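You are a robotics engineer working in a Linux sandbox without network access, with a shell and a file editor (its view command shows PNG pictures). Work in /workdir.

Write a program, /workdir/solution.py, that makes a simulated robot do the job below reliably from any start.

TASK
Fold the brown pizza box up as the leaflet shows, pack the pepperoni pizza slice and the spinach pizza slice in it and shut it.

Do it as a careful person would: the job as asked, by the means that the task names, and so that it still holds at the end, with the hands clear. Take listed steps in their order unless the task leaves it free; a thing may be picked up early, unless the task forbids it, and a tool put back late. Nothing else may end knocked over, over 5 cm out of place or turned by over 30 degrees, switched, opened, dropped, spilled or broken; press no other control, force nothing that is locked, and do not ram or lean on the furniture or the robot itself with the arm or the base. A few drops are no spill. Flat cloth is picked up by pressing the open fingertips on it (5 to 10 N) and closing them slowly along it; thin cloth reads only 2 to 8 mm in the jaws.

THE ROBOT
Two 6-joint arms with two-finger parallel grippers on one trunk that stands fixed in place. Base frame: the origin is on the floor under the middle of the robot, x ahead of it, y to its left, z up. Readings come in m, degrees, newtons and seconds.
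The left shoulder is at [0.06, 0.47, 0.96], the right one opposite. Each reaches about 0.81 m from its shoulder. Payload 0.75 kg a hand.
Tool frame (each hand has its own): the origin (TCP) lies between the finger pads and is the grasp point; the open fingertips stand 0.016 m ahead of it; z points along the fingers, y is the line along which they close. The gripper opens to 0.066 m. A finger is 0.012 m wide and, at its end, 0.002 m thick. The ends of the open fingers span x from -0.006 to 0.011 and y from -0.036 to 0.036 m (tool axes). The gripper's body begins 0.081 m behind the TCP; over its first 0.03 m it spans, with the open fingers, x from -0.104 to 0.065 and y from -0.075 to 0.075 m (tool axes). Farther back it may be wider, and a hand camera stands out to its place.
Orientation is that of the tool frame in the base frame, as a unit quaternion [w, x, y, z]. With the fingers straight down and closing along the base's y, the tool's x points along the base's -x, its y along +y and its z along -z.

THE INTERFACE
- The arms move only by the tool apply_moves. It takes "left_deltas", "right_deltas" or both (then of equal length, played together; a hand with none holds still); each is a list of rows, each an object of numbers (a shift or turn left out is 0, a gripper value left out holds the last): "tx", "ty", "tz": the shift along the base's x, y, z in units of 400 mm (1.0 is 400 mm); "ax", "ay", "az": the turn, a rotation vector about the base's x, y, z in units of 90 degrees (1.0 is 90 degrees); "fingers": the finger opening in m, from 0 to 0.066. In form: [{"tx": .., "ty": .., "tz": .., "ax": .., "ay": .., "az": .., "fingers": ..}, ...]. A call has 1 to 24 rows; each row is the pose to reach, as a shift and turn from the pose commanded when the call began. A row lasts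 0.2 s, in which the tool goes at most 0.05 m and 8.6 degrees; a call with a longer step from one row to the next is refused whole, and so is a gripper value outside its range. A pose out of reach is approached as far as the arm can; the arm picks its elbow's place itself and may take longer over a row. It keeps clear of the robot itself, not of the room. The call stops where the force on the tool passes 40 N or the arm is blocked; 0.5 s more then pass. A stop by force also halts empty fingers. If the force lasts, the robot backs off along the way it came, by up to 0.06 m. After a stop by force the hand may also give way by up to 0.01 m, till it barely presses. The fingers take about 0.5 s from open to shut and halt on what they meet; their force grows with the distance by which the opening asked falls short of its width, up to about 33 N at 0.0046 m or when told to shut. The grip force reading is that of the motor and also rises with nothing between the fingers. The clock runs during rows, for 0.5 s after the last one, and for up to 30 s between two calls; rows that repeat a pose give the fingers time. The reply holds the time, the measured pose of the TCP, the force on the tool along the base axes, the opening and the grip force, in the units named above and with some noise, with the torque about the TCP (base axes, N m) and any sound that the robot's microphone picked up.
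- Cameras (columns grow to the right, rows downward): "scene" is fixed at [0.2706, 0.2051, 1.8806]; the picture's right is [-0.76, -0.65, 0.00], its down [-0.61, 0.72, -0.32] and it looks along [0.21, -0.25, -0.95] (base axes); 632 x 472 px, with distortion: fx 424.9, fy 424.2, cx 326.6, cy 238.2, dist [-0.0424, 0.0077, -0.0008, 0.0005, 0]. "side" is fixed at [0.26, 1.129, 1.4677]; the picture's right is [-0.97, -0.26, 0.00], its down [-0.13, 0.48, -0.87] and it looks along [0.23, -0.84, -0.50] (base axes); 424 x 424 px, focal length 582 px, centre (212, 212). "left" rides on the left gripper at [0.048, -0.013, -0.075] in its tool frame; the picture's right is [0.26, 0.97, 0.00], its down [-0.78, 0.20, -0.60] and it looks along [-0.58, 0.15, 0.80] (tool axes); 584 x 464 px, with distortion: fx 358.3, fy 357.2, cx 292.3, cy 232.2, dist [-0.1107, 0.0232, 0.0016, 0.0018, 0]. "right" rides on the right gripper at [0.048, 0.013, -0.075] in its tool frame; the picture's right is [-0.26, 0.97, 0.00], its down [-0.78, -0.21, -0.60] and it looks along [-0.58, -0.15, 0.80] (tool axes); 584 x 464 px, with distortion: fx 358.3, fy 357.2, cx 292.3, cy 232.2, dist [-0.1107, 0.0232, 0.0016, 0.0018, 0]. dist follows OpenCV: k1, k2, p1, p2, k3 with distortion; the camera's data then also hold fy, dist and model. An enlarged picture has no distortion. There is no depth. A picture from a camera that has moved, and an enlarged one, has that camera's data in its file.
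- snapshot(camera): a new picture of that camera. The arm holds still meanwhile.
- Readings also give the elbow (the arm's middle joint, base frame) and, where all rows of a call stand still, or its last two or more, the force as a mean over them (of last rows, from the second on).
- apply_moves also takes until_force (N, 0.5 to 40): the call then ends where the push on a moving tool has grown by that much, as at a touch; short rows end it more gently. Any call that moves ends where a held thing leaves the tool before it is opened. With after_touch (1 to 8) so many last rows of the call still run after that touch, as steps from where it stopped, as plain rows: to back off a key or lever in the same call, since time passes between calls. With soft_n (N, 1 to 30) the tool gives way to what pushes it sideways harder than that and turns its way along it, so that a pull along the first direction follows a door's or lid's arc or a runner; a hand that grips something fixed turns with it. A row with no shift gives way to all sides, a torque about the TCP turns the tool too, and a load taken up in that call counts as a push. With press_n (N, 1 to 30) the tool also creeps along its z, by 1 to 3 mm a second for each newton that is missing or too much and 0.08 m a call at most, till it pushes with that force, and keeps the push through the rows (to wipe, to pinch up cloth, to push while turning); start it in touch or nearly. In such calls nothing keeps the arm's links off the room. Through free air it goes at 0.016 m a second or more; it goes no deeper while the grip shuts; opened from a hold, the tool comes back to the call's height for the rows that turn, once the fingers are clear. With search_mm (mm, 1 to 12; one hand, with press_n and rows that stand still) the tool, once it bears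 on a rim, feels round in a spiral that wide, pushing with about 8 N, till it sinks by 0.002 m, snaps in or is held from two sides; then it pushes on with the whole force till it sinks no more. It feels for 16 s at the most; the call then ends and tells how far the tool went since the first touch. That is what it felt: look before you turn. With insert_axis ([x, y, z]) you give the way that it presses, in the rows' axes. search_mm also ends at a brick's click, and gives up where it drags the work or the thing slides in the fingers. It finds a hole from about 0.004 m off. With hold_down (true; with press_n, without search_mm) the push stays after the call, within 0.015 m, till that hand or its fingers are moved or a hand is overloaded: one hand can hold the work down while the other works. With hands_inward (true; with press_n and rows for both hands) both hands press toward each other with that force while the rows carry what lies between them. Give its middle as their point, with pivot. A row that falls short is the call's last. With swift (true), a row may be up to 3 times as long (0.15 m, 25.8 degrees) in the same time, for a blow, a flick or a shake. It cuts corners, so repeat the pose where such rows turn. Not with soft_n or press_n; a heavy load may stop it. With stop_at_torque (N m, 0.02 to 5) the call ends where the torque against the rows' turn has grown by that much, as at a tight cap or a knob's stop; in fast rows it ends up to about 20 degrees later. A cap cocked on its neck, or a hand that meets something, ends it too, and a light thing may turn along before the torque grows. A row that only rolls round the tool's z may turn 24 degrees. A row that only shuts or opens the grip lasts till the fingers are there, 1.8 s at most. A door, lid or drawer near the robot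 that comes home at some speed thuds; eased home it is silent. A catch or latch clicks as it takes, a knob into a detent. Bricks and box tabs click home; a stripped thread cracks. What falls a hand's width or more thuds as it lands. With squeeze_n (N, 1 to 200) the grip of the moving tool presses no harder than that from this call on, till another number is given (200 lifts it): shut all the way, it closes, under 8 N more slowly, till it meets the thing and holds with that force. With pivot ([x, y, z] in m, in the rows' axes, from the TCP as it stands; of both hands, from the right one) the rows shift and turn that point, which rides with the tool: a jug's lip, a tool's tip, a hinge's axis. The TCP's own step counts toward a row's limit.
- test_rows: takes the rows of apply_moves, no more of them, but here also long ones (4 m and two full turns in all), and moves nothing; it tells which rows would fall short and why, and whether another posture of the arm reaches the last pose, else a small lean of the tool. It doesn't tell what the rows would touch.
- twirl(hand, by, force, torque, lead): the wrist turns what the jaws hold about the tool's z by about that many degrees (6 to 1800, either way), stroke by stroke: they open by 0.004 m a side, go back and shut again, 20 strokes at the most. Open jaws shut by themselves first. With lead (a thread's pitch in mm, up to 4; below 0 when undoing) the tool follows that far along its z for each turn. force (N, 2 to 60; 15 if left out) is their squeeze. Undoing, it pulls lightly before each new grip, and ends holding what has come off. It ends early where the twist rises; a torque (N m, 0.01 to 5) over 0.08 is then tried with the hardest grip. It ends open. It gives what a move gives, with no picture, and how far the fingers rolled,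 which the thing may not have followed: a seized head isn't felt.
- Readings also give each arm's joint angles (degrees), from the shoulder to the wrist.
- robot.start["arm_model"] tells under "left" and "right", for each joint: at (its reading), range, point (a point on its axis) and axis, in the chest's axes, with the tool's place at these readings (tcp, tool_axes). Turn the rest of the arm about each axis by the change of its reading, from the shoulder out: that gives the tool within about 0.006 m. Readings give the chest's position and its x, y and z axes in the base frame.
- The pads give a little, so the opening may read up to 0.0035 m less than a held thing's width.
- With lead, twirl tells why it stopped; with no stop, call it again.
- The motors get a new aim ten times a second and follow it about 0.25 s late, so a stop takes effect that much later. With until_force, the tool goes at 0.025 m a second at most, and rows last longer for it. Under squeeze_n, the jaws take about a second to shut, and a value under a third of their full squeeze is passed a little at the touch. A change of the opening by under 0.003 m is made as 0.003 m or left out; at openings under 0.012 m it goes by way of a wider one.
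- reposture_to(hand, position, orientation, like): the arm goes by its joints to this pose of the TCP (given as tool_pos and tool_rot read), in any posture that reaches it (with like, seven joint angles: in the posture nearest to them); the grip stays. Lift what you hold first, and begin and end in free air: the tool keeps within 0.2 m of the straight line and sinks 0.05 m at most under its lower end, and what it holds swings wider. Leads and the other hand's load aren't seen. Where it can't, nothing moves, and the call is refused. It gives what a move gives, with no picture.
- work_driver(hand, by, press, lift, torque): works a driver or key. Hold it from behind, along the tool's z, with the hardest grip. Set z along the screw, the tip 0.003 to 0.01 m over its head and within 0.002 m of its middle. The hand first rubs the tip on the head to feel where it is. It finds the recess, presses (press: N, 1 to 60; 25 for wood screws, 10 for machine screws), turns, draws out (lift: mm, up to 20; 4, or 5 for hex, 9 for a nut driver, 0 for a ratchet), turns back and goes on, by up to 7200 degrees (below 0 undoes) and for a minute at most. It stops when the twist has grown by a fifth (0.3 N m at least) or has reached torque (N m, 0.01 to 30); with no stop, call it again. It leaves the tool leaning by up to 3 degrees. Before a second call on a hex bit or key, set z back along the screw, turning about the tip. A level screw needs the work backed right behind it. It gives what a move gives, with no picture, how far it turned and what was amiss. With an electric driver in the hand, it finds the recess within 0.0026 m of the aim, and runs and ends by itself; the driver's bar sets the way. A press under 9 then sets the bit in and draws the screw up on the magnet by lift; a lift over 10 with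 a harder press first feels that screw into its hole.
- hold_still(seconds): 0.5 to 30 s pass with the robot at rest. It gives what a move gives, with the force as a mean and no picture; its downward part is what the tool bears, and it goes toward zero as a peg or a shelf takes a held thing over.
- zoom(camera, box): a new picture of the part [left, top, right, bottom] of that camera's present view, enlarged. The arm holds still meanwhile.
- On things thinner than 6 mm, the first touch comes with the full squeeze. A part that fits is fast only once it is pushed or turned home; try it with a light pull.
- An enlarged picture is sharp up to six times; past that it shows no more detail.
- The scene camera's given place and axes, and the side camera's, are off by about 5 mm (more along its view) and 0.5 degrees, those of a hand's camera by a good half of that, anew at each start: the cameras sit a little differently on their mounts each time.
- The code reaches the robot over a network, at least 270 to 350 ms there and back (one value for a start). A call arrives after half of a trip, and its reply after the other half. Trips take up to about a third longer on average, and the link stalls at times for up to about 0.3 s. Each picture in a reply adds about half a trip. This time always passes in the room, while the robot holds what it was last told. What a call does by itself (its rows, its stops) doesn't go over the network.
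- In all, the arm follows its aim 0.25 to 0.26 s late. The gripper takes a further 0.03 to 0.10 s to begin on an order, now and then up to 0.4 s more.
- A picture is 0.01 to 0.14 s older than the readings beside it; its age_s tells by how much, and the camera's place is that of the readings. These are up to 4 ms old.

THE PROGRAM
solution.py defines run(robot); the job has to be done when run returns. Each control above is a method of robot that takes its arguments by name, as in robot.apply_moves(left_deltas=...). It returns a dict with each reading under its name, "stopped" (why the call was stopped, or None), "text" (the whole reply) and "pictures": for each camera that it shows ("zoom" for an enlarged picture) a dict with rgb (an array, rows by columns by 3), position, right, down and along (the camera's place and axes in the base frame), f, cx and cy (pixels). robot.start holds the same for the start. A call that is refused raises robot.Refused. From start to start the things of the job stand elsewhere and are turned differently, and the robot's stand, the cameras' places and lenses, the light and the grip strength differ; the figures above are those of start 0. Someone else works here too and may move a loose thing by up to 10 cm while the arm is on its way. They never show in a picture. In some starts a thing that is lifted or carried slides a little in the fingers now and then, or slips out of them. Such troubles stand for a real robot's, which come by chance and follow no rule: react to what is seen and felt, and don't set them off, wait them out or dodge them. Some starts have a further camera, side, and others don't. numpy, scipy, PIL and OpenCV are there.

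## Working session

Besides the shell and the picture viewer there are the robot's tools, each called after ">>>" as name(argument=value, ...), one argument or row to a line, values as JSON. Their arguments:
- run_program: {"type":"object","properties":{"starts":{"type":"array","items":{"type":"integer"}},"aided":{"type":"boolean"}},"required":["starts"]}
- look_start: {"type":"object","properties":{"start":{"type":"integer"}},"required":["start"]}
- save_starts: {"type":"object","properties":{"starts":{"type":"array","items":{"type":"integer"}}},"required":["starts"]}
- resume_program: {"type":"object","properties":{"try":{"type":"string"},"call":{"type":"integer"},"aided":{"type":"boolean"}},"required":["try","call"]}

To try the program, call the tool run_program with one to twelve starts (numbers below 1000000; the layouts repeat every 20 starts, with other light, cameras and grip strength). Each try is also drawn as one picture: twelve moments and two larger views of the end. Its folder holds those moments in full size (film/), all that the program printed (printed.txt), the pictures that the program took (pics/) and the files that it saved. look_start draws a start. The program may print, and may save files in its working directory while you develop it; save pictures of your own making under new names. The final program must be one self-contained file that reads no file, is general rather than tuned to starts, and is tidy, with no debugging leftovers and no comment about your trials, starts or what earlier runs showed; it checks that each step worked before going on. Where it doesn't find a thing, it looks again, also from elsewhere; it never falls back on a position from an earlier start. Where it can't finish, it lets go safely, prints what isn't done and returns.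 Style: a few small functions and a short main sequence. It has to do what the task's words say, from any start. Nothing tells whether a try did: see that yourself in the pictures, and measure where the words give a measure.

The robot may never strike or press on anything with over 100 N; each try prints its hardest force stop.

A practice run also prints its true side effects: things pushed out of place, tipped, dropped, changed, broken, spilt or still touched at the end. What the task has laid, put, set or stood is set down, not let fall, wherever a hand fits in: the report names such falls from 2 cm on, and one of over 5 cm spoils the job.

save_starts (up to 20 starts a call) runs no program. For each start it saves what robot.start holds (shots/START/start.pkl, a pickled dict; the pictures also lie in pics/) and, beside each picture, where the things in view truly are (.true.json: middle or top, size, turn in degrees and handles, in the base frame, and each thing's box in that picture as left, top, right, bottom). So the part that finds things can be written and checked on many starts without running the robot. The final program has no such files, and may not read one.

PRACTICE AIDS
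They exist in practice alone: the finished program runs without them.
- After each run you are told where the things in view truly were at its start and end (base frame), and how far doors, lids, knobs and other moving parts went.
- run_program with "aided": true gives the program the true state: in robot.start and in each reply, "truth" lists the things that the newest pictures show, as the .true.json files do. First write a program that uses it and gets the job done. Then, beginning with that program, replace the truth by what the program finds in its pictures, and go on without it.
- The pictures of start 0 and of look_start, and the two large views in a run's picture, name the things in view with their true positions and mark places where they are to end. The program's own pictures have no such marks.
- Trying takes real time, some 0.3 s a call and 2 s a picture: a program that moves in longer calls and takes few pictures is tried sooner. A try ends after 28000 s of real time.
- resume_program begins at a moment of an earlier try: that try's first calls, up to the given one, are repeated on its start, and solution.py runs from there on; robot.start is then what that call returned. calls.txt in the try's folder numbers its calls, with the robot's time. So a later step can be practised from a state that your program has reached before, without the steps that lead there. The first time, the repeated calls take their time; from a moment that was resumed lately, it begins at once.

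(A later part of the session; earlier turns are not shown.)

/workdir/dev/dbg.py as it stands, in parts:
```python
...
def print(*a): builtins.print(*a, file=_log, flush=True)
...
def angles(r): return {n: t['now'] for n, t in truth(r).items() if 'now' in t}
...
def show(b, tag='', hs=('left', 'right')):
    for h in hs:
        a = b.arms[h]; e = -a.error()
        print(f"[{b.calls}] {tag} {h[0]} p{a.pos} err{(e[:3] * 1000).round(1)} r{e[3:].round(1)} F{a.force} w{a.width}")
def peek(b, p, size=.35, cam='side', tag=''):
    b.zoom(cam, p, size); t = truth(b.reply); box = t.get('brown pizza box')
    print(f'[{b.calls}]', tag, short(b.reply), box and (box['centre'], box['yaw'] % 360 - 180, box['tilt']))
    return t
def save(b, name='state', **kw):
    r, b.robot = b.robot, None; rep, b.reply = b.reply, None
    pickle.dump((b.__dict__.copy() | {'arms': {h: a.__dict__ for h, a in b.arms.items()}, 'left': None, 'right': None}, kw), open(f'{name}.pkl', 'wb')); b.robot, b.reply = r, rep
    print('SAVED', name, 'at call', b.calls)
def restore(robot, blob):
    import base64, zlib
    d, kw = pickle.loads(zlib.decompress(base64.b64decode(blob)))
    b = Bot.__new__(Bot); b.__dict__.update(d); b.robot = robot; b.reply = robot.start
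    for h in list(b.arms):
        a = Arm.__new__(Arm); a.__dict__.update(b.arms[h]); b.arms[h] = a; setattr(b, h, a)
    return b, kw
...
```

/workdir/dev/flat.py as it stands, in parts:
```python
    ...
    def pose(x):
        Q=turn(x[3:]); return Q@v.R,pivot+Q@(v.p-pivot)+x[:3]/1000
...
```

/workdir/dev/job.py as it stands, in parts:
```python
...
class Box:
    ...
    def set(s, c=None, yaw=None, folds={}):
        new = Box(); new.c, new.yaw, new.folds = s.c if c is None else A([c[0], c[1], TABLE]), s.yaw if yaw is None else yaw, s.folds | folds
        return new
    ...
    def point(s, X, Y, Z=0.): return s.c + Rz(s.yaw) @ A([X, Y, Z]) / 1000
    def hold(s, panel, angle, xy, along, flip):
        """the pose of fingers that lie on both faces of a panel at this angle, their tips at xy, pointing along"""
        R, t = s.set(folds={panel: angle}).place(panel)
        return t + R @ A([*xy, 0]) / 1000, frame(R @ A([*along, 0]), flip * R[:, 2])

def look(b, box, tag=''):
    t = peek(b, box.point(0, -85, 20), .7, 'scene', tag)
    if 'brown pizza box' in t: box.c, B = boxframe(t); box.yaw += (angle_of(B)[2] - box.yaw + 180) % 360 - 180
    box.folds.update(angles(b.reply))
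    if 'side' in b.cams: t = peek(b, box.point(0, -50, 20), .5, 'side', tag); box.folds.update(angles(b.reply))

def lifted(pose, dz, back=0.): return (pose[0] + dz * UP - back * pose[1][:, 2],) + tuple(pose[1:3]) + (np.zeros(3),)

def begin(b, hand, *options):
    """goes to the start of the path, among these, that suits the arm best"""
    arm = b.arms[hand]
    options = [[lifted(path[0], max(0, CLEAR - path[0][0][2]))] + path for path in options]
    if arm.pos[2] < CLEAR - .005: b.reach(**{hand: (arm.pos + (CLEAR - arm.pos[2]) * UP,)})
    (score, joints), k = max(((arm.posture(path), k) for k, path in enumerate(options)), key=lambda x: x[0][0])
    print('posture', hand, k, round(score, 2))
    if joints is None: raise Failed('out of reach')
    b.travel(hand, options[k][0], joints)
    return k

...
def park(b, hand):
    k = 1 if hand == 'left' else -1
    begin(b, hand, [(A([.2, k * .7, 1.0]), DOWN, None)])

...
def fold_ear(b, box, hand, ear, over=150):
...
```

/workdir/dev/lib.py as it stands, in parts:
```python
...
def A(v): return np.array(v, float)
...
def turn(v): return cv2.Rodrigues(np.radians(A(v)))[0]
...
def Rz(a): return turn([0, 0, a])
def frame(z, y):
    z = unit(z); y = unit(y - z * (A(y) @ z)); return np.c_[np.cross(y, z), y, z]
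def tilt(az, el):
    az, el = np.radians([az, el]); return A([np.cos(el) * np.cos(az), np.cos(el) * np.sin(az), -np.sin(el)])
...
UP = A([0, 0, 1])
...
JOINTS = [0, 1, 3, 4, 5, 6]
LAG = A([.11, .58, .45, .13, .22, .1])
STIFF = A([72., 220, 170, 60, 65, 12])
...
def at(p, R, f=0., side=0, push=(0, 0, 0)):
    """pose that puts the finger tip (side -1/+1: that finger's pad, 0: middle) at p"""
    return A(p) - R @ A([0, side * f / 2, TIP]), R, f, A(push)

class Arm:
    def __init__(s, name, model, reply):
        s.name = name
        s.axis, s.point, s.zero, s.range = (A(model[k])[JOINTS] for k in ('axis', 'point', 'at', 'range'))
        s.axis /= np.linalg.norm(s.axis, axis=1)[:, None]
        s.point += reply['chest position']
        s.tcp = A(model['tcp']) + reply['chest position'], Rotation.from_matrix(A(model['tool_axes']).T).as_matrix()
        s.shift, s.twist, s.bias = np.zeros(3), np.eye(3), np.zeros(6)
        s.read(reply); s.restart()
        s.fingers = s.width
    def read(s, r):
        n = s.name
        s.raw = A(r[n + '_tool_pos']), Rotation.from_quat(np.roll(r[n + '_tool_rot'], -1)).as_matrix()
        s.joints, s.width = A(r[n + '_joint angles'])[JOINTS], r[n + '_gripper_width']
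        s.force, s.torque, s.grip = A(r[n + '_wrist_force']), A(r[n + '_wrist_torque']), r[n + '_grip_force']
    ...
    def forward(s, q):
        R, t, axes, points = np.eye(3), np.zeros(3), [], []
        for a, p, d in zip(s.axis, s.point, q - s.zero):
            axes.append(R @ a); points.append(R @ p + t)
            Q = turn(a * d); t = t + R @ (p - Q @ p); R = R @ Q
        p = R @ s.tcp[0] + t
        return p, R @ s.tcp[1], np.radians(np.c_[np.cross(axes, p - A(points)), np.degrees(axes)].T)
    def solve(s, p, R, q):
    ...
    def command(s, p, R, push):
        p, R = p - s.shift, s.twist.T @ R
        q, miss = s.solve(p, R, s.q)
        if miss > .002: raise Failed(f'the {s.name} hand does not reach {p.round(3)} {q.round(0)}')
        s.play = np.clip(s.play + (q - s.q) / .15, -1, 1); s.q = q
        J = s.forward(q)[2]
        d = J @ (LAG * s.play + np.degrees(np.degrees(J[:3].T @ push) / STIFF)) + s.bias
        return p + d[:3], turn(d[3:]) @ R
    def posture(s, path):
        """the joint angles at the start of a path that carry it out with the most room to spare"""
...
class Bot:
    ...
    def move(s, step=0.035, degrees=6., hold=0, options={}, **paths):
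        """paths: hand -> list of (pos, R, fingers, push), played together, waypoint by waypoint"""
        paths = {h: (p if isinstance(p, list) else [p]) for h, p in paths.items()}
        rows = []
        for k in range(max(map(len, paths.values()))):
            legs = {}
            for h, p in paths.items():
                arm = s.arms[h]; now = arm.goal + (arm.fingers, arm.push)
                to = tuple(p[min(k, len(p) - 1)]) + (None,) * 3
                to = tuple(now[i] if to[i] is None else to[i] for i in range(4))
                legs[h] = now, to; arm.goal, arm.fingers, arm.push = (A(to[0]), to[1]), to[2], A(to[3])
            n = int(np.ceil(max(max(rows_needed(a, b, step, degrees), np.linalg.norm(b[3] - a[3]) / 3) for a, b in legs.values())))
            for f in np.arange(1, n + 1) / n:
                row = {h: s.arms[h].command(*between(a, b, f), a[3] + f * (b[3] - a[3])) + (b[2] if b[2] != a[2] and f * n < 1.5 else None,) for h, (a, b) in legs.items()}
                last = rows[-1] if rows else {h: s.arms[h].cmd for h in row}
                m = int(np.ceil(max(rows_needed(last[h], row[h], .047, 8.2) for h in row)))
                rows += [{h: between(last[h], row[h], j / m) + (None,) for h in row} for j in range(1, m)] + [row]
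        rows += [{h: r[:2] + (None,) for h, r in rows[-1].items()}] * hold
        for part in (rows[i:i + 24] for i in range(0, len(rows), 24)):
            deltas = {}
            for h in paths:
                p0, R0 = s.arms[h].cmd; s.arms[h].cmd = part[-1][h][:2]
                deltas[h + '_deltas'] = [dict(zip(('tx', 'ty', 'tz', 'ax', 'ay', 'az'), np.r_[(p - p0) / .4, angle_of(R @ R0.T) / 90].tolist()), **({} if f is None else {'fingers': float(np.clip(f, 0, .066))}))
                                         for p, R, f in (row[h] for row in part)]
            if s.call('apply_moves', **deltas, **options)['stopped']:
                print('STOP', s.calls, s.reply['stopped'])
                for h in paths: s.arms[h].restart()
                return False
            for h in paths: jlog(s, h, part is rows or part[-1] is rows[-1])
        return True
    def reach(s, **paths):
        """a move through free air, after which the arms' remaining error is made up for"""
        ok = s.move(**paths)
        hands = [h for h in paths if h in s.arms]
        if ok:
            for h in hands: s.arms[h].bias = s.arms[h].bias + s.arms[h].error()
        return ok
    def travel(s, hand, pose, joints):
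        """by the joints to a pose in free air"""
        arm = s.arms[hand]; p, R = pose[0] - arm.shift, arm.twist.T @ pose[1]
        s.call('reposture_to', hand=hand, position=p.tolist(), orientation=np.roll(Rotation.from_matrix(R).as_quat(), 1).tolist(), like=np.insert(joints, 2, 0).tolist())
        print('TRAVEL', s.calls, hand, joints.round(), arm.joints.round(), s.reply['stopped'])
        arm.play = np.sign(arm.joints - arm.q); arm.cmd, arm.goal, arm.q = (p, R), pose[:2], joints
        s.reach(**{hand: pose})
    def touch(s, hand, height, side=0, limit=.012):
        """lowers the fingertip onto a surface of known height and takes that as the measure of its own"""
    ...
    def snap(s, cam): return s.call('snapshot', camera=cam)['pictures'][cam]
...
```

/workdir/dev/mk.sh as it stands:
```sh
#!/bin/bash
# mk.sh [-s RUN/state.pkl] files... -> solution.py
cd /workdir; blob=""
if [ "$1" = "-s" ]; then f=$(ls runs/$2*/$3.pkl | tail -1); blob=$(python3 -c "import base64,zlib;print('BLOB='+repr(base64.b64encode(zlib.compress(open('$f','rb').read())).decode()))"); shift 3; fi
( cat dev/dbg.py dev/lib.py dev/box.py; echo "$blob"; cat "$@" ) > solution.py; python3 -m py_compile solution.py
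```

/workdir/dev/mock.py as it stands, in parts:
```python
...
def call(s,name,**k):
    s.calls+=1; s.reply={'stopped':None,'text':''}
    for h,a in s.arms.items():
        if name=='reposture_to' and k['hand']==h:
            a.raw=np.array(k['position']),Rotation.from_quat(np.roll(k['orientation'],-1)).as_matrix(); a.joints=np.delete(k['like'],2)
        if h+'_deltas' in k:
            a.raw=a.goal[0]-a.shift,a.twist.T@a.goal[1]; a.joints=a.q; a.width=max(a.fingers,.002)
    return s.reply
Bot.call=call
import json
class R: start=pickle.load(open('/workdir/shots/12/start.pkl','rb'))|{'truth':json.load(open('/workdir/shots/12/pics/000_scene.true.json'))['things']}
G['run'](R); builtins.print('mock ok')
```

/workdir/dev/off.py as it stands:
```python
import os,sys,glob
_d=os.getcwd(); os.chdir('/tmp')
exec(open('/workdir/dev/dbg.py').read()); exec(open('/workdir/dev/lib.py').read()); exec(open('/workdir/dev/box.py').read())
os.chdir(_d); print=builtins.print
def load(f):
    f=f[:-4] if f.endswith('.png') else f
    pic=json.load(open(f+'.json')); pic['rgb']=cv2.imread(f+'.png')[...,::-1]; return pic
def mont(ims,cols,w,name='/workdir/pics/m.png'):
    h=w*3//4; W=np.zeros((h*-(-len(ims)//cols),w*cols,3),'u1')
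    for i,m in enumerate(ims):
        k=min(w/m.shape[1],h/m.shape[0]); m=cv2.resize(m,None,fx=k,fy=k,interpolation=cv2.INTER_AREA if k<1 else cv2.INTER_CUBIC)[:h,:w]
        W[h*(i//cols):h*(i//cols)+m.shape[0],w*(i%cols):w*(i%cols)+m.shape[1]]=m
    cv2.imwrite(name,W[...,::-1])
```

View /workdir/pics/m.png

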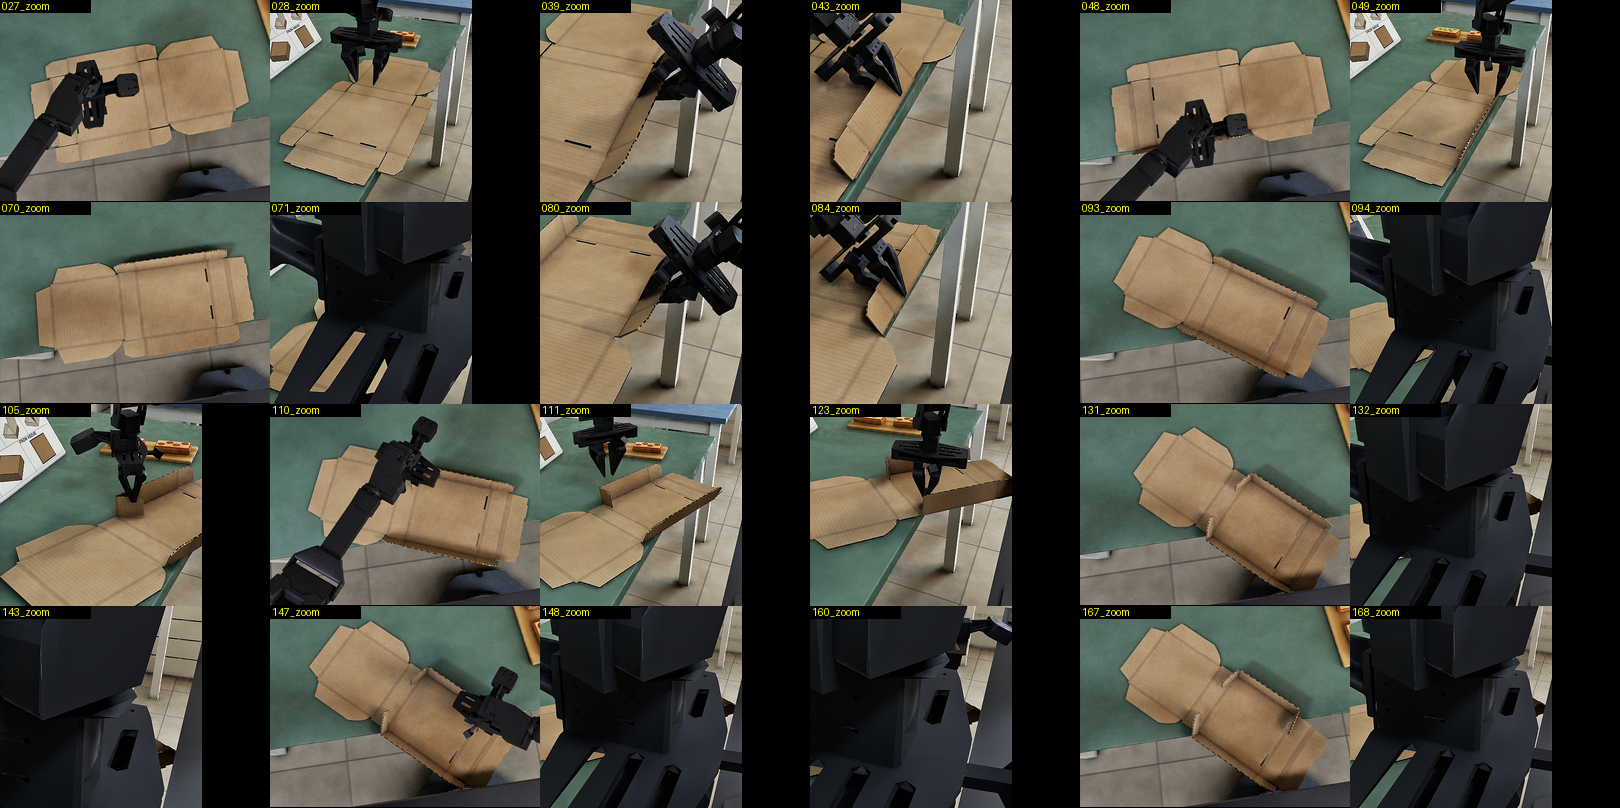

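```bash
cd /workdir; python3 - <<'E'
import json,glob,numpy as np
np.set_printoptions(precision=2,suppress=True,linewidth=200,sign=' ')
f=glob.glob('runs/023*/**/joints.txt',recursive=True)[0]
for l in open(f):
    n,h,q,c,m,mr,play,w=json.loads(l); q,c,m,mr,play=map(np.array,(q,c,m,mr,play))
    if n<30 or 50<n<100: print(n,h[0],q[[1,2]].round(),'cmd-meas',(c-mr),'play',play.round(1),'q-meas',(q-mr)[:3],w)
E
```

```text
2 r [ 40.  58.] cmd-meas [ 0.02 -0.52 -0.54 -0.09 -0.55 -0.16] play [ 1.  1. -1.  1. -1. -1.] q-meas [-0.09 -1.11 -0.07] 0.0659
5 r [-15. 116.] cmd-meas [-0.32 -1.01 -0.87  0.36  0.22 -0.19] play [-1. -1.  1.  1. -1. -1.] q-meas [ 0.32 -0.28  0.61] 0.0659
7 l [ 17.  97.] cmd-meas [-0.23 -0.2   0.01  0.01 -0.12 -0.19] play [-1.  1.  1. -1. -1. -1.] q-meas [-0.12 -0.78 -0.44] 0.0659
15 l [ 28.  85.] cmd-meas [-0.12 -0.63 -0.89  0.05  0.14 -0.03] play [ 1.  1. -1.  1.  1.  1.] q-meas [-0.17 -0.38 -0.22] 0.0399
16 l [ 39.  90.] cmd-meas [-0.08 -0.3   0.08  0.17 -0.36 -0.26] play [ 1.   1.   1.   1.  -1.  -0.8] q-meas [ 0.05  0.79 -0.77] 0.0399
17 l [ 39.  90.] cmd-meas [ 0.02 -0.24 -0.7   0.03  0.05  0.08] play [ 1.   1.   1.   1.  -1.  -0.9] q-meas [ 0.09  0.07 -0.8 ] 0.0399
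18 l [ 40.  90.] cmd-meas [ 0.01 -0.18 -0.73  0.02  0.02  0.07] play [ 1.   1.   1.   1.  -1.  -0.9] q-meas [ 0.08  0.14 -0.84] 0.0399
19 l [ 40.  90.] cmd-meas [-0.02 -0.03 -0.69  0.17 -0.15 -0.15] play [ 1.  1.  1.  1. -1. -1.] q-meas [ 0.05  0.3  -0.82] 0.0399
20 l [ 40.  90.] cmd-meas [ 0.02  0.36 -0.78  0.1  -0.24 -0.06] play [ 1.  1.  1.  1. -1. -1.] q-meas [ 0.09  0.7  -0.91] 0.0395
21 l [ 37.  96.] cmd-meas [ 1.   -0.39  0.57  0.36  0.4   0.11] play [ 1. -1.  1.  1. -1.  1.] q-meas [ 0.53  0.22 -0.45] 0.0401
22 l [ 26.  94.] cmd-meas [-0.15 -1.73 -0.88 -0.17  0.21 -0.01] play [-1.  -1.  -1.  -0.2  1.  -0.6] q-meas [ 0.15 -0.59  0.48] 0.0399
25 l [ 24.  92.] cmd-meas [-0.13 -1.77 -0.96  0.15  0.24 -0.19] play [-1.  -1.  -1.  -0.4  1.  -0.8] q-meas [ 0.02 -0.15  0.08] 0.0399
27 l [   8.  118.] cmd-meas [ 0.11 -1.42 -0.19 -0.07  0.02  0.08] play [ 1. -1.  1. -1. -1.  1.] q-meas [-0.06  0.53 -0.14] 0.0601
28 l [  22.  126.] cmd-meas [ 0.08 -0.02  0.03 -0.99 -0.03  0.33] play [ 1.  1.  1. -1. -1.  1.] q-meas [-0.04  0.65 -0.3 ] 0.0601
29 l [  36.  126.] cmd-meas [ 0.1  -0.23 -0.59 -0.14  0.35  0.01] play [ 1.  1. -1. -1.  1.  1.] q-meas [ 0.13 -0.21  0.12] 0.0601
51 l [ 45.  65.] cmd-meas [ 0.28 -2.23 -0.87  0.09  0.2   0.08] play [ 1.  -1.  -0.5  1.   1.  -0.8] q-meas [ 0.18 -1.31 -0.01] 0.0504
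52 l [ 41.  63.] cmd-meas [ 0.11 -2.16 -0.82 -0.07 -0.05  0.12] play [ 0.8 -1.  -1.   1.   1.  -1. ] q-meas [-0.13 -0.5   1.27] 0.0504
54 l [-15. 118.] cmd-meas [-0.35 -1.03 -1.06  0.39  0.52 -0.44] play [-1. -1.  1.  1.  1. -1.] q-meas [ 0.55  0.2   1.3 ] 0.0504
58 l [  10.  115.] cmd-meas [ 0.11 -0.72 -0.73 -0.16  0.12  0.1 ] play [ 1.  1. -1. -1. -1.  1.] q-meas [-0.15 -0.23  0.1 ] 0.0603
59 l [  24.  122.] cmd-meas [ 0.05  0.12  0.07 -0.92 -0.43  0.41] play [ 1.  1.  1. -1. -1.  1.] q-meas [-0.05  1.18 -0.67] 0.0603
60 l [  37.  122.] cmd-meas [ 0.09 -0.14 -0.56 -0.87  0.42  0.7 ] play [ 1.  1. -1. -1.  1.  1.] q-meas [ 0.11 -0.24  0.16] 0.0603
62 l [  34.  123.] cmd-meas [-0.09 -1.44  0.02  0.05  0.05 -0.12] play [-1.  -1.   0.5  1.  -0.5 -1. ] q-meas [ 0.14 -0.42  0.12] 0.0027
65 l [ 63.  60.] cmd-meas [-0.77  0.07 -0.36  0.14 -0.16 -1.22] play [-1.  1. -1.  1.  1.  1.] q-meas [-0.9  -0.32  1.24] 0.0038
67 l [  31.  107.] cmd-meas [-0.16 -1.47 -0.18  0.08  0.18 -0.94] play [-1.  -1.   1.  -0.9 -1.  -1. ] q-meas [-0.13 -0.4  -0.18] 0.0021
68 l [  31.  107.] cmd-meas [-0.15 -1.48 -0.15  0.29  0.09 -1.24] play [-1.  -1.   1.  -0.9 -1.  -1. ] q-meas [-0.12 -0.42 -0.15] 0.0401
69 l [  23.  106.] cmd-meas [-0.16 -1.65 -0.78 -0.08  0.1  -0.  ] play [-1.  -1.  -1.  -1.   1.   0.6] q-meas [-0.14 -0.78  0.34] 0.0401
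70 l [  17.  103.] cmd-meas [ 0.03 -1.41 -1.06  0.04  0.37 -0.09] play [ 0.1 -1.  -1.  -1.   1.   1. ] q-meas [ 0.07 -0.    0.05] 0.0401
72 l [-15. 118.] cmd-meas [-0.23 -0.86 -0.95  0.26  0.41  0.03] play [-1. -1.  1. -1.  1.  1.] q-meas [-0.05  0.07  0.02] 0.0401
76 l [ 61.  25.] cmd-meas [-0.19 -1.2   0.4   0.02 -0.67 -0.07] play [ 1.  1. -1.  1.  1. -1.] q-meas [-0.28 -1.86  2.6 ] 0.0
77 l [ 60.  34.] cmd-meas [-0.22 -1.45 -0.54  0.15  0.17 -0.04] play [ 1.  1.  1.  1. -1. -1.] q-meas [-0.01 -0.05 -2.23] 0.0399
79 l [ 63.  39.] cmd-meas [-0.14 -0.29 -0.48  0.07  0.14  0.19] play [ 1.  1.  1.  1. -1. -1.] q-meas [ 0.09  1.96 -1.52] 0.0399
80 l [ 63.  39.] cmd-meas [-0.11 -0.8  -0.21  0.13 -0.24 -0.05] play [ 1.  1.  1.  1. -1. -1.] q-meas [ 0.12  1.45 -1.26] 0.0021
82 l [ 58.  49.] cmd-meas [ 0.27 -0.35 -1.14  0.05  0.28  0.24] play [ 1.  1. -1.  1.  1.  1.] q-meas [ 0.48  1.94 -1.24] 0.0021
84 l [ 53.  59.] cmd-meas [-0.15 -2.05 -0.31 -0.05  0.15 -0.23] play [-1.  -1.   1.  -0.1 -1.  -1. ] q-meas [ 0.31  1.29 -0.93] 0.0021
85 l [ 53.  59.] cmd-meas [-0.17 -2.01 -0.25 -0.05  0.04 -0.25] play [-1.  -1.   1.  -0.1 -1.  -1. ] q-meas [ 0.29  1.33 -0.86] 0.0199
86 l [ 48.  55.] cmd-meas [-0.16 -1.92 -1.46 -0.07  0.71 -0.05] play [-1.  -1.  -1.  -0.3  1.  -0.1] q-meas [ 0.29  0.6   0.33] 0.0199
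89 l [ 47.  51.] cmd-meas [-0.13 -2.32 -0.88 -0.11  0.15  0.03] play [-1.  -1.  -1.  -0.6  1.  -1. ] q-meas [ 0.02 -0.71  1.16] 0.0199
91 l [  13.  109.] cmd-meas [ 0.06 -1.58 -0.16  0.02 -0.11 -0.11] play [ 1. -1.  1. -1. -1.  1.] q-meas [-0.06  1.45 -0.03] 0.0
92 l [  18.  112.] cmd-meas [ 0.04 -0.08 -0.07  0.16 -0.31 -0.14] play [ 0.8  1.   1.  -0.8 -1.   0.4] q-meas [-0.01  0.61 -0.28] 0.0399
94 l [  25.  113.] cmd-meas [-0.1   0.05 -0.09  0.37 -0.2  -0.21] play [ 0.2  1.   1.  -0.4 -1.  -0.7] q-meas [-0.08  0.27 -0.22] 0.0399
95 l [  25.  113.] cmd-meas [ 0.04 -0.25 -0.15  0.11 -0.12 -0.03] play [ 0.2  1.   1.  -0.4 -1.  -0.7] q-meas [ 0.06 -0.03 -0.28] 0.0021
97 l [  31.  102.] cmd-meas [ 0.61 -1.35  0.13 -0.06 -0.21  0.26] play [ 1. -1.  1. -1. -1. -1.] q-meas [ 0.56 -0.09  0.04] 0.0021
99 l [  31.  102.] cmd-meas [-0.34 -1.42  0.21  0.14 -0.27  0.3 ] play [-1.  -1.   1.   0.7 -1.   1. ] q-meas [-0.2  -0.18  0.13] 0.0021
```

```bash
cd /workdir; cat > dev/e14.py <<'E'
def run(robot):
    b=Bot(robot); rng=np.random.default_rng(int(abs(robot.start['pictures']['scene']['position'][0])*1e4))
    Bot.reach=Bot.move
    for h,k in (('left',1),('right',-1)):
        arm=b.arms[h]
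        for i in range(14):
            while 1:
                r,a=rng.uniform(.33,.66),np.radians(rng.uniform(-55,-5))*k
                p=A([.06+r*np.cos(a),k*.47+r*np.sin(a),rng.uniform(.86,.92)])
                az=rng.uniform(-180,180); R=frame(tilt(az,rng.choice([90,90,70,50])),Rz(rng.uniform(0,360))@A([1,0,0]))
                path=[(p,R,.03)]
                for j in range(4): path.append((path[-1][0]+rng.uniform(-1,1,3)*[.03,.03,.015]*rng.choice([.3,1]),turn(rng.normal(0,5,3))@path[-1][1],.03))
                if min(q[0][0] for q in path)>.33 and max(q[0][0] for q in path)<.62 and arm.posture(path)[0]>.5: break
            begin(b,h,path)
            for q in path[1:]: b.move(**{h:q},step=rng.choice([.01,.02,.035]))
        park(b,h)
E
dev/mk.sh dev/flat.py dev/job.py dev/e14.py
```

```text
(no output)
```

>>> run_program(
  starts=[3,47],
  aided=true,
)

```text
start 3: the program ran to its end; ended at 283 s after 186 calls; force stops 0; side effects: none; picture: runs/024_start3/film.png
truly, at the start (base frame, m): brown pizza box middle [0.549, 0.26, 0.741], turned 167.0 degrees; pepperoni pizza slice middle [0.574, -0.25, 0.763], turned -71.0 degrees; brown pizza box inside top [0.548, 0.259, 0.743], turned 167.0 degrees; spinach pizza slice middle [0.705, -0.212, 0.763], turned -78.0 degrees; brown pizza box right side middle [0.436, 0.287, 0.741], turned to 0.0 degrees (shut 90.0, open 0.0); brown pizza box right back ear middle [0.409, 0.17, 0.741], turned to 0.0 degrees (shut 90.0, open 0.0); brown pizza box right front ear middle [0.465, 0.406, 0.741], turned to -0.0 degrees (shut 90.0, open 0.0); brown pizza box back wall middle [0.521, 0.143, 0.741], turned to -0.0 degrees (shut 90.0, open 0.0); brown pizza box right lid wing middle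 [0.391, 0.052, 0.741], turned to 0.0 degrees (shut 90.0, open 0.0); brown pizza box front wall middle [0.577, 0.378, 0.741], turned to -0.0 degrees (shut 90.0, open 0.0); brown pizza box wall top middle [0.583, 0.404, 0.741], turned to -0.0 degrees (shut 90.0, open 0.0); brown pizza box lid middle [0.494, 0.03, 0.741], turned to 0.0 degrees (shut 90.0, open 0.0); brown pizza box inner wall middle [0.589, 0.431, 0.741], turned to 0.0 degrees (shut 90.0, open 0.0); brown pizza box left side middle [0.661, 0.234, 0.741], turned to 0.0 degrees (shut 90.0, open 0.0); brown pizza box left back ear middle [0.633, 0.117, 0.741], turned to 0.0 degrees (shut 90.0, open 0.0); brown pizza box left front ear middle [0.689, 0.353, 0.741], turned to -0.0 degrees (shut 90.0, open 0.0)
truly, at the end (base frame, m): brown pizza box middle [0.549, 0.26, 0.741], turned 167.0 degrees; pepperoni pizza slice middle [0.574, -0.25, 0.763], turned -71.0 degrees; brown pizza box inside top [0.548, 0.259, 0.743], turned 167.0 degrees; spinach pizza slice middle [0.705, -0.212, 0.763], turned -78.0 degrees
truly, parts that move: brown pizza box right side turns from 90 (shut) to 0 (open) degrees: 0 at the start, 0 to 0 on the way, 0 at the end; brown pizza box right back ear turns from 90 (shut) to 0 (open) degrees: 0 at the start, 0 to 0 on the way, 0 at the end; brown pizza box right front ear turns from 90 (shut) to 0 (open) degrees: -0 at the start, -0 to -0 on the way, -0 at the end; brown pizza box back wall turns from 90 (shut) to 0 (open) degrees: -0 at the start, -0 to -0 on the way, -0 at the end; brown pizza box right lid wing turns from 90 (shut) to 0 (open) degrees: 0 at the start, 0 to 0 on the way, 0 at the end; brown pizza box front wall turns from 90 (shut) to 0 (open) degrees: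 -0 at the start, -0 to -0 on the way, -0 at the end; brown pizza box wall top turns from 90 (shut) to 0 (open) degrees: -0 at the start, -0 to -0 on the way, -0 at the end; brown pizza box lid turns from 90 (shut) to 0 (open) degrees: 0 at the start, 0 to 0 on the way, 0 at the end

start 47: the program ran to its end; ended at 282 s after 186 calls; force stops 0; side effects: none; picture: runs/024_start47/film.png
truly, at the start (base frame, m): brown pizza box middle [0.487, 0.234, 0.741], turned 170.0 degrees; pepperoni pizza slice middle [0.524, -0.237, 0.763], turned -94.0 degrees; brown pizza box inside top [0.487, 0.233, 0.743], turned 170.0 degrees; spinach pizza slice middle [0.658, -0.254, 0.763], turned -101.0 degrees; brown pizza box right back ear middle [0.352, 0.137, 0.741], turned to 0.0 degrees (shut 90.0, open 0.0); brown pizza box right lid wing middle [0.34, 0.017, 0.741], turned to 0.0 degrees (shut 90.0, open 0.0); brown pizza box back wall middle [0.466, 0.116, 0.741], turned to -0.0 degrees (shut 90.0, open 0.0); brown pizza box right side middle [0.373, 0.255, 0.741], turned to 0.0 degrees (shut 90.0, open 0.0); brown pizza box lid middle [0.445, 0.002, 0.741], turned to 0.0 degrees (shut 90.0, open 0.0); brown pizza box lid flap middle [0.426, -0.107, 0.741], turned to 0.0 degrees (shut 90.0, open 0.0); brown pizza box left back ear middle [0.579, 0.096, 0.741], turned to 0.0 degrees (shut 90.0, open 0.0); brown pizza box left lid wing middle [0.549, -0.02, 0.741], turned to 0.0 degrees (shut 90.0, open 0.0); brown pizza box right front ear middle [0.395, 0.375, 0.741], turned to -0.0 degrees (shut 90.0, open 0.0); brown pizza box left side middle [0.601, 0.214, 0.741], turned to 0.0 degrees (shut 90.0, open 0.0); brown pizza box front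 wall middle [0.508, 0.353, 0.741], turned to -0.0 degrees (shut 90.0, open 0.0); brown pizza box wall top middle [0.513, 0.38, 0.741], turned to -0.0 degrees (shut 90.0, open 0.0)
truly, at the end (base frame, m): brown pizza box middle [0.487, 0.234, 0.741], turned 170.0 degrees; pepperoni pizza slice middle [0.524, -0.237, 0.763], turned -94.0 degrees; brown pizza box inside top [0.487, 0.233, 0.743], turned 170.0 degrees; spinach pizza slice middle [0.658, -0.254, 0.763], turned -101.0 degrees
truly, parts that move: brown pizza box right back ear turns from 90 (shut) to 0 (open) degrees: 0 at the start, 0 to 0 on the way, 0 at the end; brown pizza box right lid wing turns from 90 (shut) to 0 (open) degrees: 0 at the start, 0 to 0 on the way, 0 at the end; brown pizza box back wall turns from 90 (shut) to 0 (open) degrees: -0 at the start, -0 to -0 on the way, -0 at the end; brown pizza box right side turns from 90 (shut) to 0 (open) degrees: 0 at the start, 0 to 0 on the way, 0 at the end; brown pizza box lid turns from 90 (shut) to 0 (open) degrees: 0 at the start, 0 to 0 on the way, 0 at the end; brown pizza box lid flap turns from 90 (shut) to 0 (open) degrees: 0 at the start, 0 to 0 on the way, 0 at the end; brown pizza box left back ear turns from 90 (shut) to 0 (open) degrees: 0 at the start, 0 to 0 on the way, 0 at the end; brown pizza box left lid wing turns from 90 (shut) to 0 (open) degrees: 0 at the start, 0 to 0 on the way, 0 at the end
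```

```bash
cd /workdir; cat > dev/an7.py <<'E'
exec(open('/workdir/dev/off.py').read())
st=pickle.load(open('shots/12/start.pkl','rb')); arms={h:Arm(h,st['arm_model'][h],st) for h in('left','right')}
for f in sorted(glob.glob('runs/024*/**/joints.txt',recursive=True)):
  D=[json.loads(l) for l in open(f)]
  for h in arms:
    a=arms[h]; X=[];Y=[];P=[];G=[];JJ=[]; last=None
    for n,hh,q,c,m,mr,play,w in D:
        if hh!=h: continue
        q,c,mr=A(q),A(c),A(mr)
        if last is not None and n==last[0]+1:
            p,R,J=a.forward(q); Jz=np.degrees(J[2]); 
            Jw=np.degrees(J[:3]-np.radians(np.cross(J[3:].T,.2*R[:,2]).T))[2]
            G.append(np.c_[Jz,Jw]); Y.append(c-mr); P.append(np.where(abs(mr-last[1])>.15,np.sign(mr-last[1]),0)); JJ.append(J)
        last=n,mr
    G,Y,P=A(G),A(Y),A(P); print(f[5:16],h,len(Y)); E=np.zeros_like(Y)
    for j in range(6):
        k=P[:,j]!=0; g=G[k,j,0]; X=np.c_[g,P[k,j],P[k,j]*abs(g)] if j else P[k,j][:,None]
        s=np.linalg.lstsq(X,Y[k,j],rcond=None)[0]; r=Y[k,j]-X@s; E[k,j]=r
        print('  j',j,k.sum(),s.round(2),'sd',r.std().round(2),'max',abs(r).max().round(2),'|g|',abs(g).mean().round(2))
    e=np.einsum('nij,nj->ni',A(JJ)[:,:3],E)*1000; print('  mm sd',e.std(0).round(1),'max',abs(e).max(0).round(1))
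E
python3 dev/an7.py
```

```text
024_start3/ left 65
  j 0 53 [0.12] sd 0.08 max 0.3 |g| 0.0
  j 1 59 [2.46 0.28 1.25] sd 0.26 max 1.62 |g| 0.47
  j 2 64 [ 1.45  0.49 -0.14] sd 0.24 max 0.61 |g| 0.27
  j 3 59 [2.87 0.16 1.12] sd 0.17 max 0.46 |g| 0.03
  j 4 64 [0.39 0.23 0.89] sd 0.21 max 0.54 |g| 0.03
  j 5 61 [1082.85    0.14 2800.62] sd 0.21 max 0.63 |g| 0.0
  mm sd [0.6 0.8 2. ] max [ 2.2  4.5 14.3]
024_start3/ right 61
  j 0 54 [0.09] sd 0.11 max 0.26 |g| 0.0
  j 1 58 [ 2.2  -0.15  2.03] sd 0.14 max 0.5 |g| 0.44
  j 2 60 [1.75 0.25 0.83] sd 0.21 max 0.88 |g| 0.26
  j 3 60 [ 2.03  0.28 -0.38] sd 0.19 max 0.45 |g| 0.04
  j 4 60 [0.81 0.21 0.83] sd 0.19 max 0.57 |g| 0.03
  j 5 60 [788.01   0.17 464.81] sd 0.2 max 0.7 |g| 0.0
  mm sd [0.8 0.9 1. ] max [3.4 4.4 4.7]
024_start47 left 62
  j 0 53 [0.12] sd 0.11 max 0.35 |g| 0.0
  j 1 58 [2.23 0.01 1.73] sd 0.28 max 1.0 |g| 0.46
  j 2 60 [ 1.56  0.69 -0.26] sd 0.37 max 1.41 |g| 0.28
  j 3 57 [0.89 0.21 0.86] sd 0.31 max 1.5 |g| 0.04
  j 4 62 [1.19 0.27 1.03] sd 0.28 max 0.82 |g| 0.04
  j 5 58 [538.56   0.2   96.59] sd 0.34 max 1.44 |g| 0.0
  mm sd [0.9 1.  1.9] max [2.4 3.2 6.6]
024_start47 right 64
  j 0 47 [0.14] sd 0.11 max 0.26 |g| 0.0
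  j 1 59 [2.36 0.39 0.96] sd 0.3 max 1.82 |g| 0.44
  j 2 64 [1.91 0.31 0.99] sd 0.23 max 0.57 |g| 0.27
  j 3 61 [2.66 0.23 0.23] sd 0.18 max 0.68 |g| 0.04
  j 4 62 [2.02 0.29 0.41] sd 0.23 max 0.51 |g| 0.04
  j 5 62 [1924.85    0.23   64.21] sd 0.22 max 0.84 |g| 0.0
  mm sd [0.9 0.9 2.6] max [ 3.1  3.  18.1]
```

```bash
cd /workdir
python3 - <<'E'
s=open('dev/lib.py').read()
s=s.replace("LAG = A([.11, .58, .45, .13, .22, .1])","SAG = A([0, 2.3, 1.7, 2, 1, 0])\nLAG = A([[.12, .15, .35, .2, .22, .15], [0, 1.4, .35, .5, .6, 0]])")
s=s.replace("s.shift, s.twist, s.bias = np.zeros(3), np.eye(3), np.zeros(6)","s.shift, s.twist = np.zeros(3), np.eye(3)")
s=s.replace("""        J = s.forward(q)[2]
        d = J @ (LAG * s.play + np.degrees(np.degrees(J[:3].T @ push) / STIFF)) + s.bias
""","""        J = s.forward(q)[2]; lever = np.degrees(J[2])
        d = J @ (SAG * lever + (LAG[0] + LAG[1] * abs(lever)) * s.play + np.degrees(np.degrees(J[:3].T @ push) / STIFF))
""")
s=s.replace("""        rows = []
        for k in range(max""","""        rows = []
        for h in paths: s.arms[h].q = s.arms[h].solve(*s.arms[h].raw, s.arms[h].joints)[0]
        for k in range(max""")
a=s.index("    def reach(s"); e=s.index("    def travel")
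s=s[:a]+"    reach = move\n"+s[e:]
s=s.replace("""        arm.play = np.sign(arm.joints - arm.q); arm.cmd, arm.goal, arm.q = (p, R), pose[:2], joints
        s.reach(**{hand: pose})
""","""        arm.play = np.sign(arm.joints - arm.q); arm.cmd, arm.goal, arm.q = (p, R), pose[:2], joints
""")
s=s.replace("        print('TRAVEL', s.calls, hand, joints.round(), arm.joints.round(), s.reply['stopped'])\n","        if abs(joints - arm.joints).max() > 5 or s.reply['stopped']: print('TRAVEL', s.calls, hand, joints.round(), arm.joints.round(), s.reply['stopped'])\n")
open('dev/lib.py','w').write(s)
s=open('dev/job.py').read()
s=s.replace("    print('posture', hand, k, round(score, 2))\n","    if score < 1: print('posture', hand, k, round(score, 2))\n")
s=s.replace("""    if 'side' in b.cams: t = peek(b, box.point(0, -50, 20), .5, 'side', tag); box.folds.update(angles(b.reply))
""","""    t = peek(b, box.point(0, -20, 20), .3, 'scene', tag); box.folds.update(angles(b.reply))
""")
s=s.replace("A([.2, k * .7, 1.0])","A([.3, k * .6, 1.])")
s+='''
def both_ways(path):
    return path, [(p, R @ Rz(180), *rest) for p, R, *rest in path]

def press(b, hand, point, R, width, force, flips=2):
    """holds the card down with the fingertips"""
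    down = at(point, R, width)
    paths = both_ways([lifted(down, .07), lifted(down, .015), down])[:flips]
    path = paths[begin(b, hand, *paths)]
    b.move(**{hand: path[:2]}); b.move(**{hand: [path[2], path[2][:3] + (-force * UP,)]}, step=.008); show(b, 'press', [hand])

def let_go(b, hand):
    arm = b.arms[hand]
    b.move(**{hand: [arm.goal + (None, np.zeros(3)), lifted(arm.goal + (None,), .08)]}, step=.025)

def lean(box, az, el, across=True):
    """fingers that point toward this bearing on the box, side by side or one over the other"""
    z = Rz(box.yaw) @ tilt(az, el); y = Rz(box.yaw + az) @ A([0, 1, 0])
    return frame(z, y if across else np.cross(y, z))

def raise_front(b, box, X=0):
    def path(flip):
        grip = lambda a, Y=122: box.hold('front wall', a, (X, Y), (0, -1), flip)
        R = grip(37)[1]
        approach = [at(box.point(X, 208, z), grip(a)[1], .06, -flip) for z, a in ((70, 70), (15, 62), (-10, 58))]
        approach += [at(box.point(X, 170, -38), grip(45)[1], .066, -flip)]
        closing = [at(grip(a, 197)[0] + .075 * R[:, 2] - flip * gap * R[:, 1], R, w, -flip) for a, w, gap in ((0, .066, .003), (7, .052, .002), (14, .04, .002), (21, .028, .002), (29, .015, .002))] + [at(*grip(37))]
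        return approach, closing, [at(*grip(a)) for a in np.linspace(37, 91, 8)]
    paths = [path(1), path(-1)]
    paths = [p for p in paths if p[0][0][1][0, 0] < 0]
    approach, closing, bending = paths[begin(b, 'right', *(sum(p, []) for p in paths))]
    b.move(right=approach[:2]); show(b, '', ['right']); b.snap('right')
    b.move(right=approach[2:] + closing[:1], step=.012); show(b, '', ['right']); b.snap('right')
    b.move(right=closing, step=.004, hold=3, options=dict(squeeze_n=24)); show(b, 'shut', ['right']); peek(b, closing[0][0], .3, 'scene')
    b.move(right=bending, degrees=4, hold=2); show(b, 'bent', ['right']); peek(b, closing[0][0], .3); b.snap('right')
    b.move(right=bending[2], degrees=5)
    b.move(right=(None, None, .03), hold=2); b.move(right=lifted(b.right.goal + (None,), 0, .095), step=.025)
'''
open('dev/job.py','w').write(s)
s=open('dev/mock.py').read()
s=s.replace("a.width=max(a.fingers,.002)\n","a.width=max(a.fingers,.002)\n")
s=s.replace("Bot.call=call","""Bot.call=call
Arm=G['Arm']; cmd=Arm.command
PARTS=np.array([(x,y,z) for z in(-.081,-.111) for x,y in((.02,.075),(-.02,.075),(.02,-.075),(-.02,-.075),(-.104,.025),(-.104,-.025))]+[(.062,0,-.065),(0,.05,0),(0,-.05,0)]+[(.035*c,.035*d,-.2) for c,d in((1,0),(-1,0),(0,1),(0,-1))])
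seen=set()
def command(s,p,R,push):
    P=p+PARTS@R.T; d=np.maximum(P[:,0]-.18,P[:,2]-.835).min()
    if d<.012 and (k:=(s.name,round(d*200))) not in seen: seen.add(k); builtins.print('NEAR SLAB',s.name,p,round(d*1000))
    return cmd(s,p,R,push)
Arm.command=command""")
open('dev/mock.py','w').write(s)
E
cat > dev/e15.py <<'E'
def run(robot):
    b,k=restore(robot,BLOB); box=Box(); box.__dict__=k['box']
    press(b,'right',box.point(-50,110,3),lean(box,-90,62),0.,5)
    fold_ear(b,box,'left','right back ear',156)
    fold_ear(b,box,'left','left back ear',156); park(b,'left'); let_go(b,'right'); look(b,box)
    fold_ear(b,box,'right','right front ear',154); look(b,box)
    fold_ear(b,box,'right','left front ear',154); look(b,box); save(b,'s6',box=box.__dict__)
    raise_front(b,box); park(b,'right'); look(b,box); save(b,'s7',box=box.__dict__)
E
dev/mk.sh -s 023 s4 dev/flat.py dev/job.py dev/e15.py; dev/mock.py q
```

```text
posture right 0 0.59
mock ok
```

>>> resume_program(
  try="023_start12",
  call=74,
  aided=true,
)

```text
start 12: the program crashed; ended at 219 s after 46 calls; force stops 0; side effects: none; picture: runs/025_start12/film.png
truly, at the start (base frame, m): brown pizza box middle [0.466, 0.235, 0.741], turned -179.0 degrees; pepperoni pizza slice middle [0.537, -0.281, 0.763], turned -80.0 degrees; brown pizza box inside top [0.466, 0.233, 0.743], turned -179.0 degrees; spinach pizza slice middle [0.672, -0.264, 0.763], turned -87.0 degrees; brown pizza box right back ear middle [0.354, 0.111, 0.741], turned to 0.0 degrees (shut 90.0, open 0.0); brown pizza box right side middle [0.35, 0.232, 0.741], turned to 0.0 degrees (shut 90.0, open 0.0); brown pizza box back wall middle [0.469, 0.114, 0.741], turned to -0.0 degrees (shut 90.0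, open 0.0); brown pizza box right lid wing middle [0.366, -0.008, 0.741], turned to 0.0 degrees (shut 90.0, open 0.0); brown pizza box lid middle [0.472, -0.002, 0.741], turned to 0.0 degrees (shut 90.0, open 0.0); brown pizza box right front ear middle [0.347, 0.354, 0.741], turned to -0.0 degrees (shut 90.0, open 0.0); brown pizza box left back ear middle [0.584, 0.117, 0.741], turned to 0.0 degrees (shut 90.0, open 0.0); brown pizza box front wall middle [0.463, 0.355, 0.741], turned to -0.0 degrees (shut 90.0, open 0.0); brown pizza box left side middle [0.582, 0.237, 0.741], turned to 0.0 degrees (shut 90.0, open 0.0); brown pizza box wall top middle [0.462, 0.383, 0.741], turned to -0.0 degrees (shut 90.0, open 0.0); brown pizza box left lid wing middle [0.578, -0.002, 0.741], turned to 0.0 degrees (shut 90.0, open 0.0); brown pizza box lid flap middle [0.475, -0.113, 0.741], turned to 0.0 degrees (shut 90.0, open 0.0)
truly, at the end (base frame, m): brown pizza box middle [0.433, 0.098, 0.742], turned -51.0 degrees; pepperoni pizza slice middle [0.537, -0.281, 0.763], turned -80.0 degrees; brown pizza box inside top [0.434, 0.099, 0.743], turned -51.0 degrees; spinach pizza slice middle [0.672, -0.264, 0.763], turned -87.0 degrees; brown pizza box right front ear middle [0.397, -0.022, 0.772], turned to 70.2 degrees (shut 90.0, open 0.0); brown pizza box front wall middle [0.339, 0.022, 0.742], turned to 0.9 degrees (shut 90.0, open 0.0); brown pizza box right side middle [0.494, 0.021, 0.765], turned to 74.7 degrees (shut 90.0, open 0.0); brown pizza box wall top middle [0.317, 0.005, 0.742], turned to 0.2 degrees (shut 90.0, open 0.0); brown pizza box inner wall middle [0.296, -0.012, 0.743], turned to -0.0 degrees (shut 90.0, open 0.0); brown pizza box left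 front ear middle [0.275, 0.099, 0.764], turned to 0.1 degrees (shut 90.0, open 0.0); brown pizza box right back ear middle [0.553, 0.102, 0.772], turned to 82.2 degrees (shut 90.0, open 0.0); brown pizza box left side middle [0.37, 0.176, 0.764], turned to 69.8 degrees (shut 90.0, open 0.0); brown pizza box left back ear middle [0.461, 0.216, 0.773], turned to 82.8 degrees (shut 90.0, open 0.0); brown pizza box back wall middle [0.527, 0.173, 0.742], turned to -0.0 degrees (shut 90.0, open 0.0); serving board middle [0.604, -0.273, 0.746], turned -83.0 degrees; brown pizza box right lid wing middle [0.686, 0.165, 0.742], turned to 0.9 degrees (shut 90.0, open 0.0)
truly, parts that move: brown pizza box right back ear turns from 90 (shut) to 0 (open) degrees: 0 at the start, -2.2 to 148.9 on the way, 82.2 at the end; brown pizza box right side turns from 90 (shut) to 0 (open) degrees: 0 at the start, 0 to 135.6 on the way, 74.7 at the end; brown pizza box back wall turns from 90 (shut) to 0 (open) degrees: -0 at the start, -1.7 to 1 on the way, -0 at the end; brown pizza box right lid wing turns from 90 (shut) to 0 (open) degrees: 0 at the start, 0 to 1 on the way, 0.9 at the end; brown pizza box lid turns from 90 (shut) to 0 (open) degrees: 0 at the start, -1.1 to 0.1 on the way, 0 at the end; brown pizza box right front ear turns from 90 (shut) to 0 (open) degrees: -0 at the start, -3.5 to 135.4 on the way, 70.2 at the end; brown pizza box left back ear turns from 90 (shut) to 0 (open) degrees: 0 at the start, -0.8 to 149.6 on the way, 82.8 at the end; brown pizza box front wall turns from 90 (shut) to 0 (open) degrees: -0 at the start, -0 to 1.3 on the way, 0.9 at the end
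Traceback (most recent call last):
  File "solution.py", line 445, in run
    fold_ear(b,box,'right','left front ear',154); look(b,box); save(b,'s6',box=box.__dict__)
    ~~~~~~~~^^^^^^^^^^^^^^^^^^^^^^^^^^^^^^^^^^^^
  File "solution.py", line 394, in fold_ear
    path = grasp(b, hand, 24, *([at(*box.hold(ear, a, (k * 116, j * 128), (-k, 0), flip)) for a in angles] for flip in (1, -1)))
  File "solution.py", line 373, in grasp
    k = begin(b, hand, *([lifted(path[0], 0, .07)] + path for path in options)); path = options[k]
  File "solution.py", line 327, in begin
    if joints is None: raise Failed('out of reach')
                       ^^^^^^^^^^^^^^^^^^^^^^^^^^^^
<run_path>.Failed: out of reach
```

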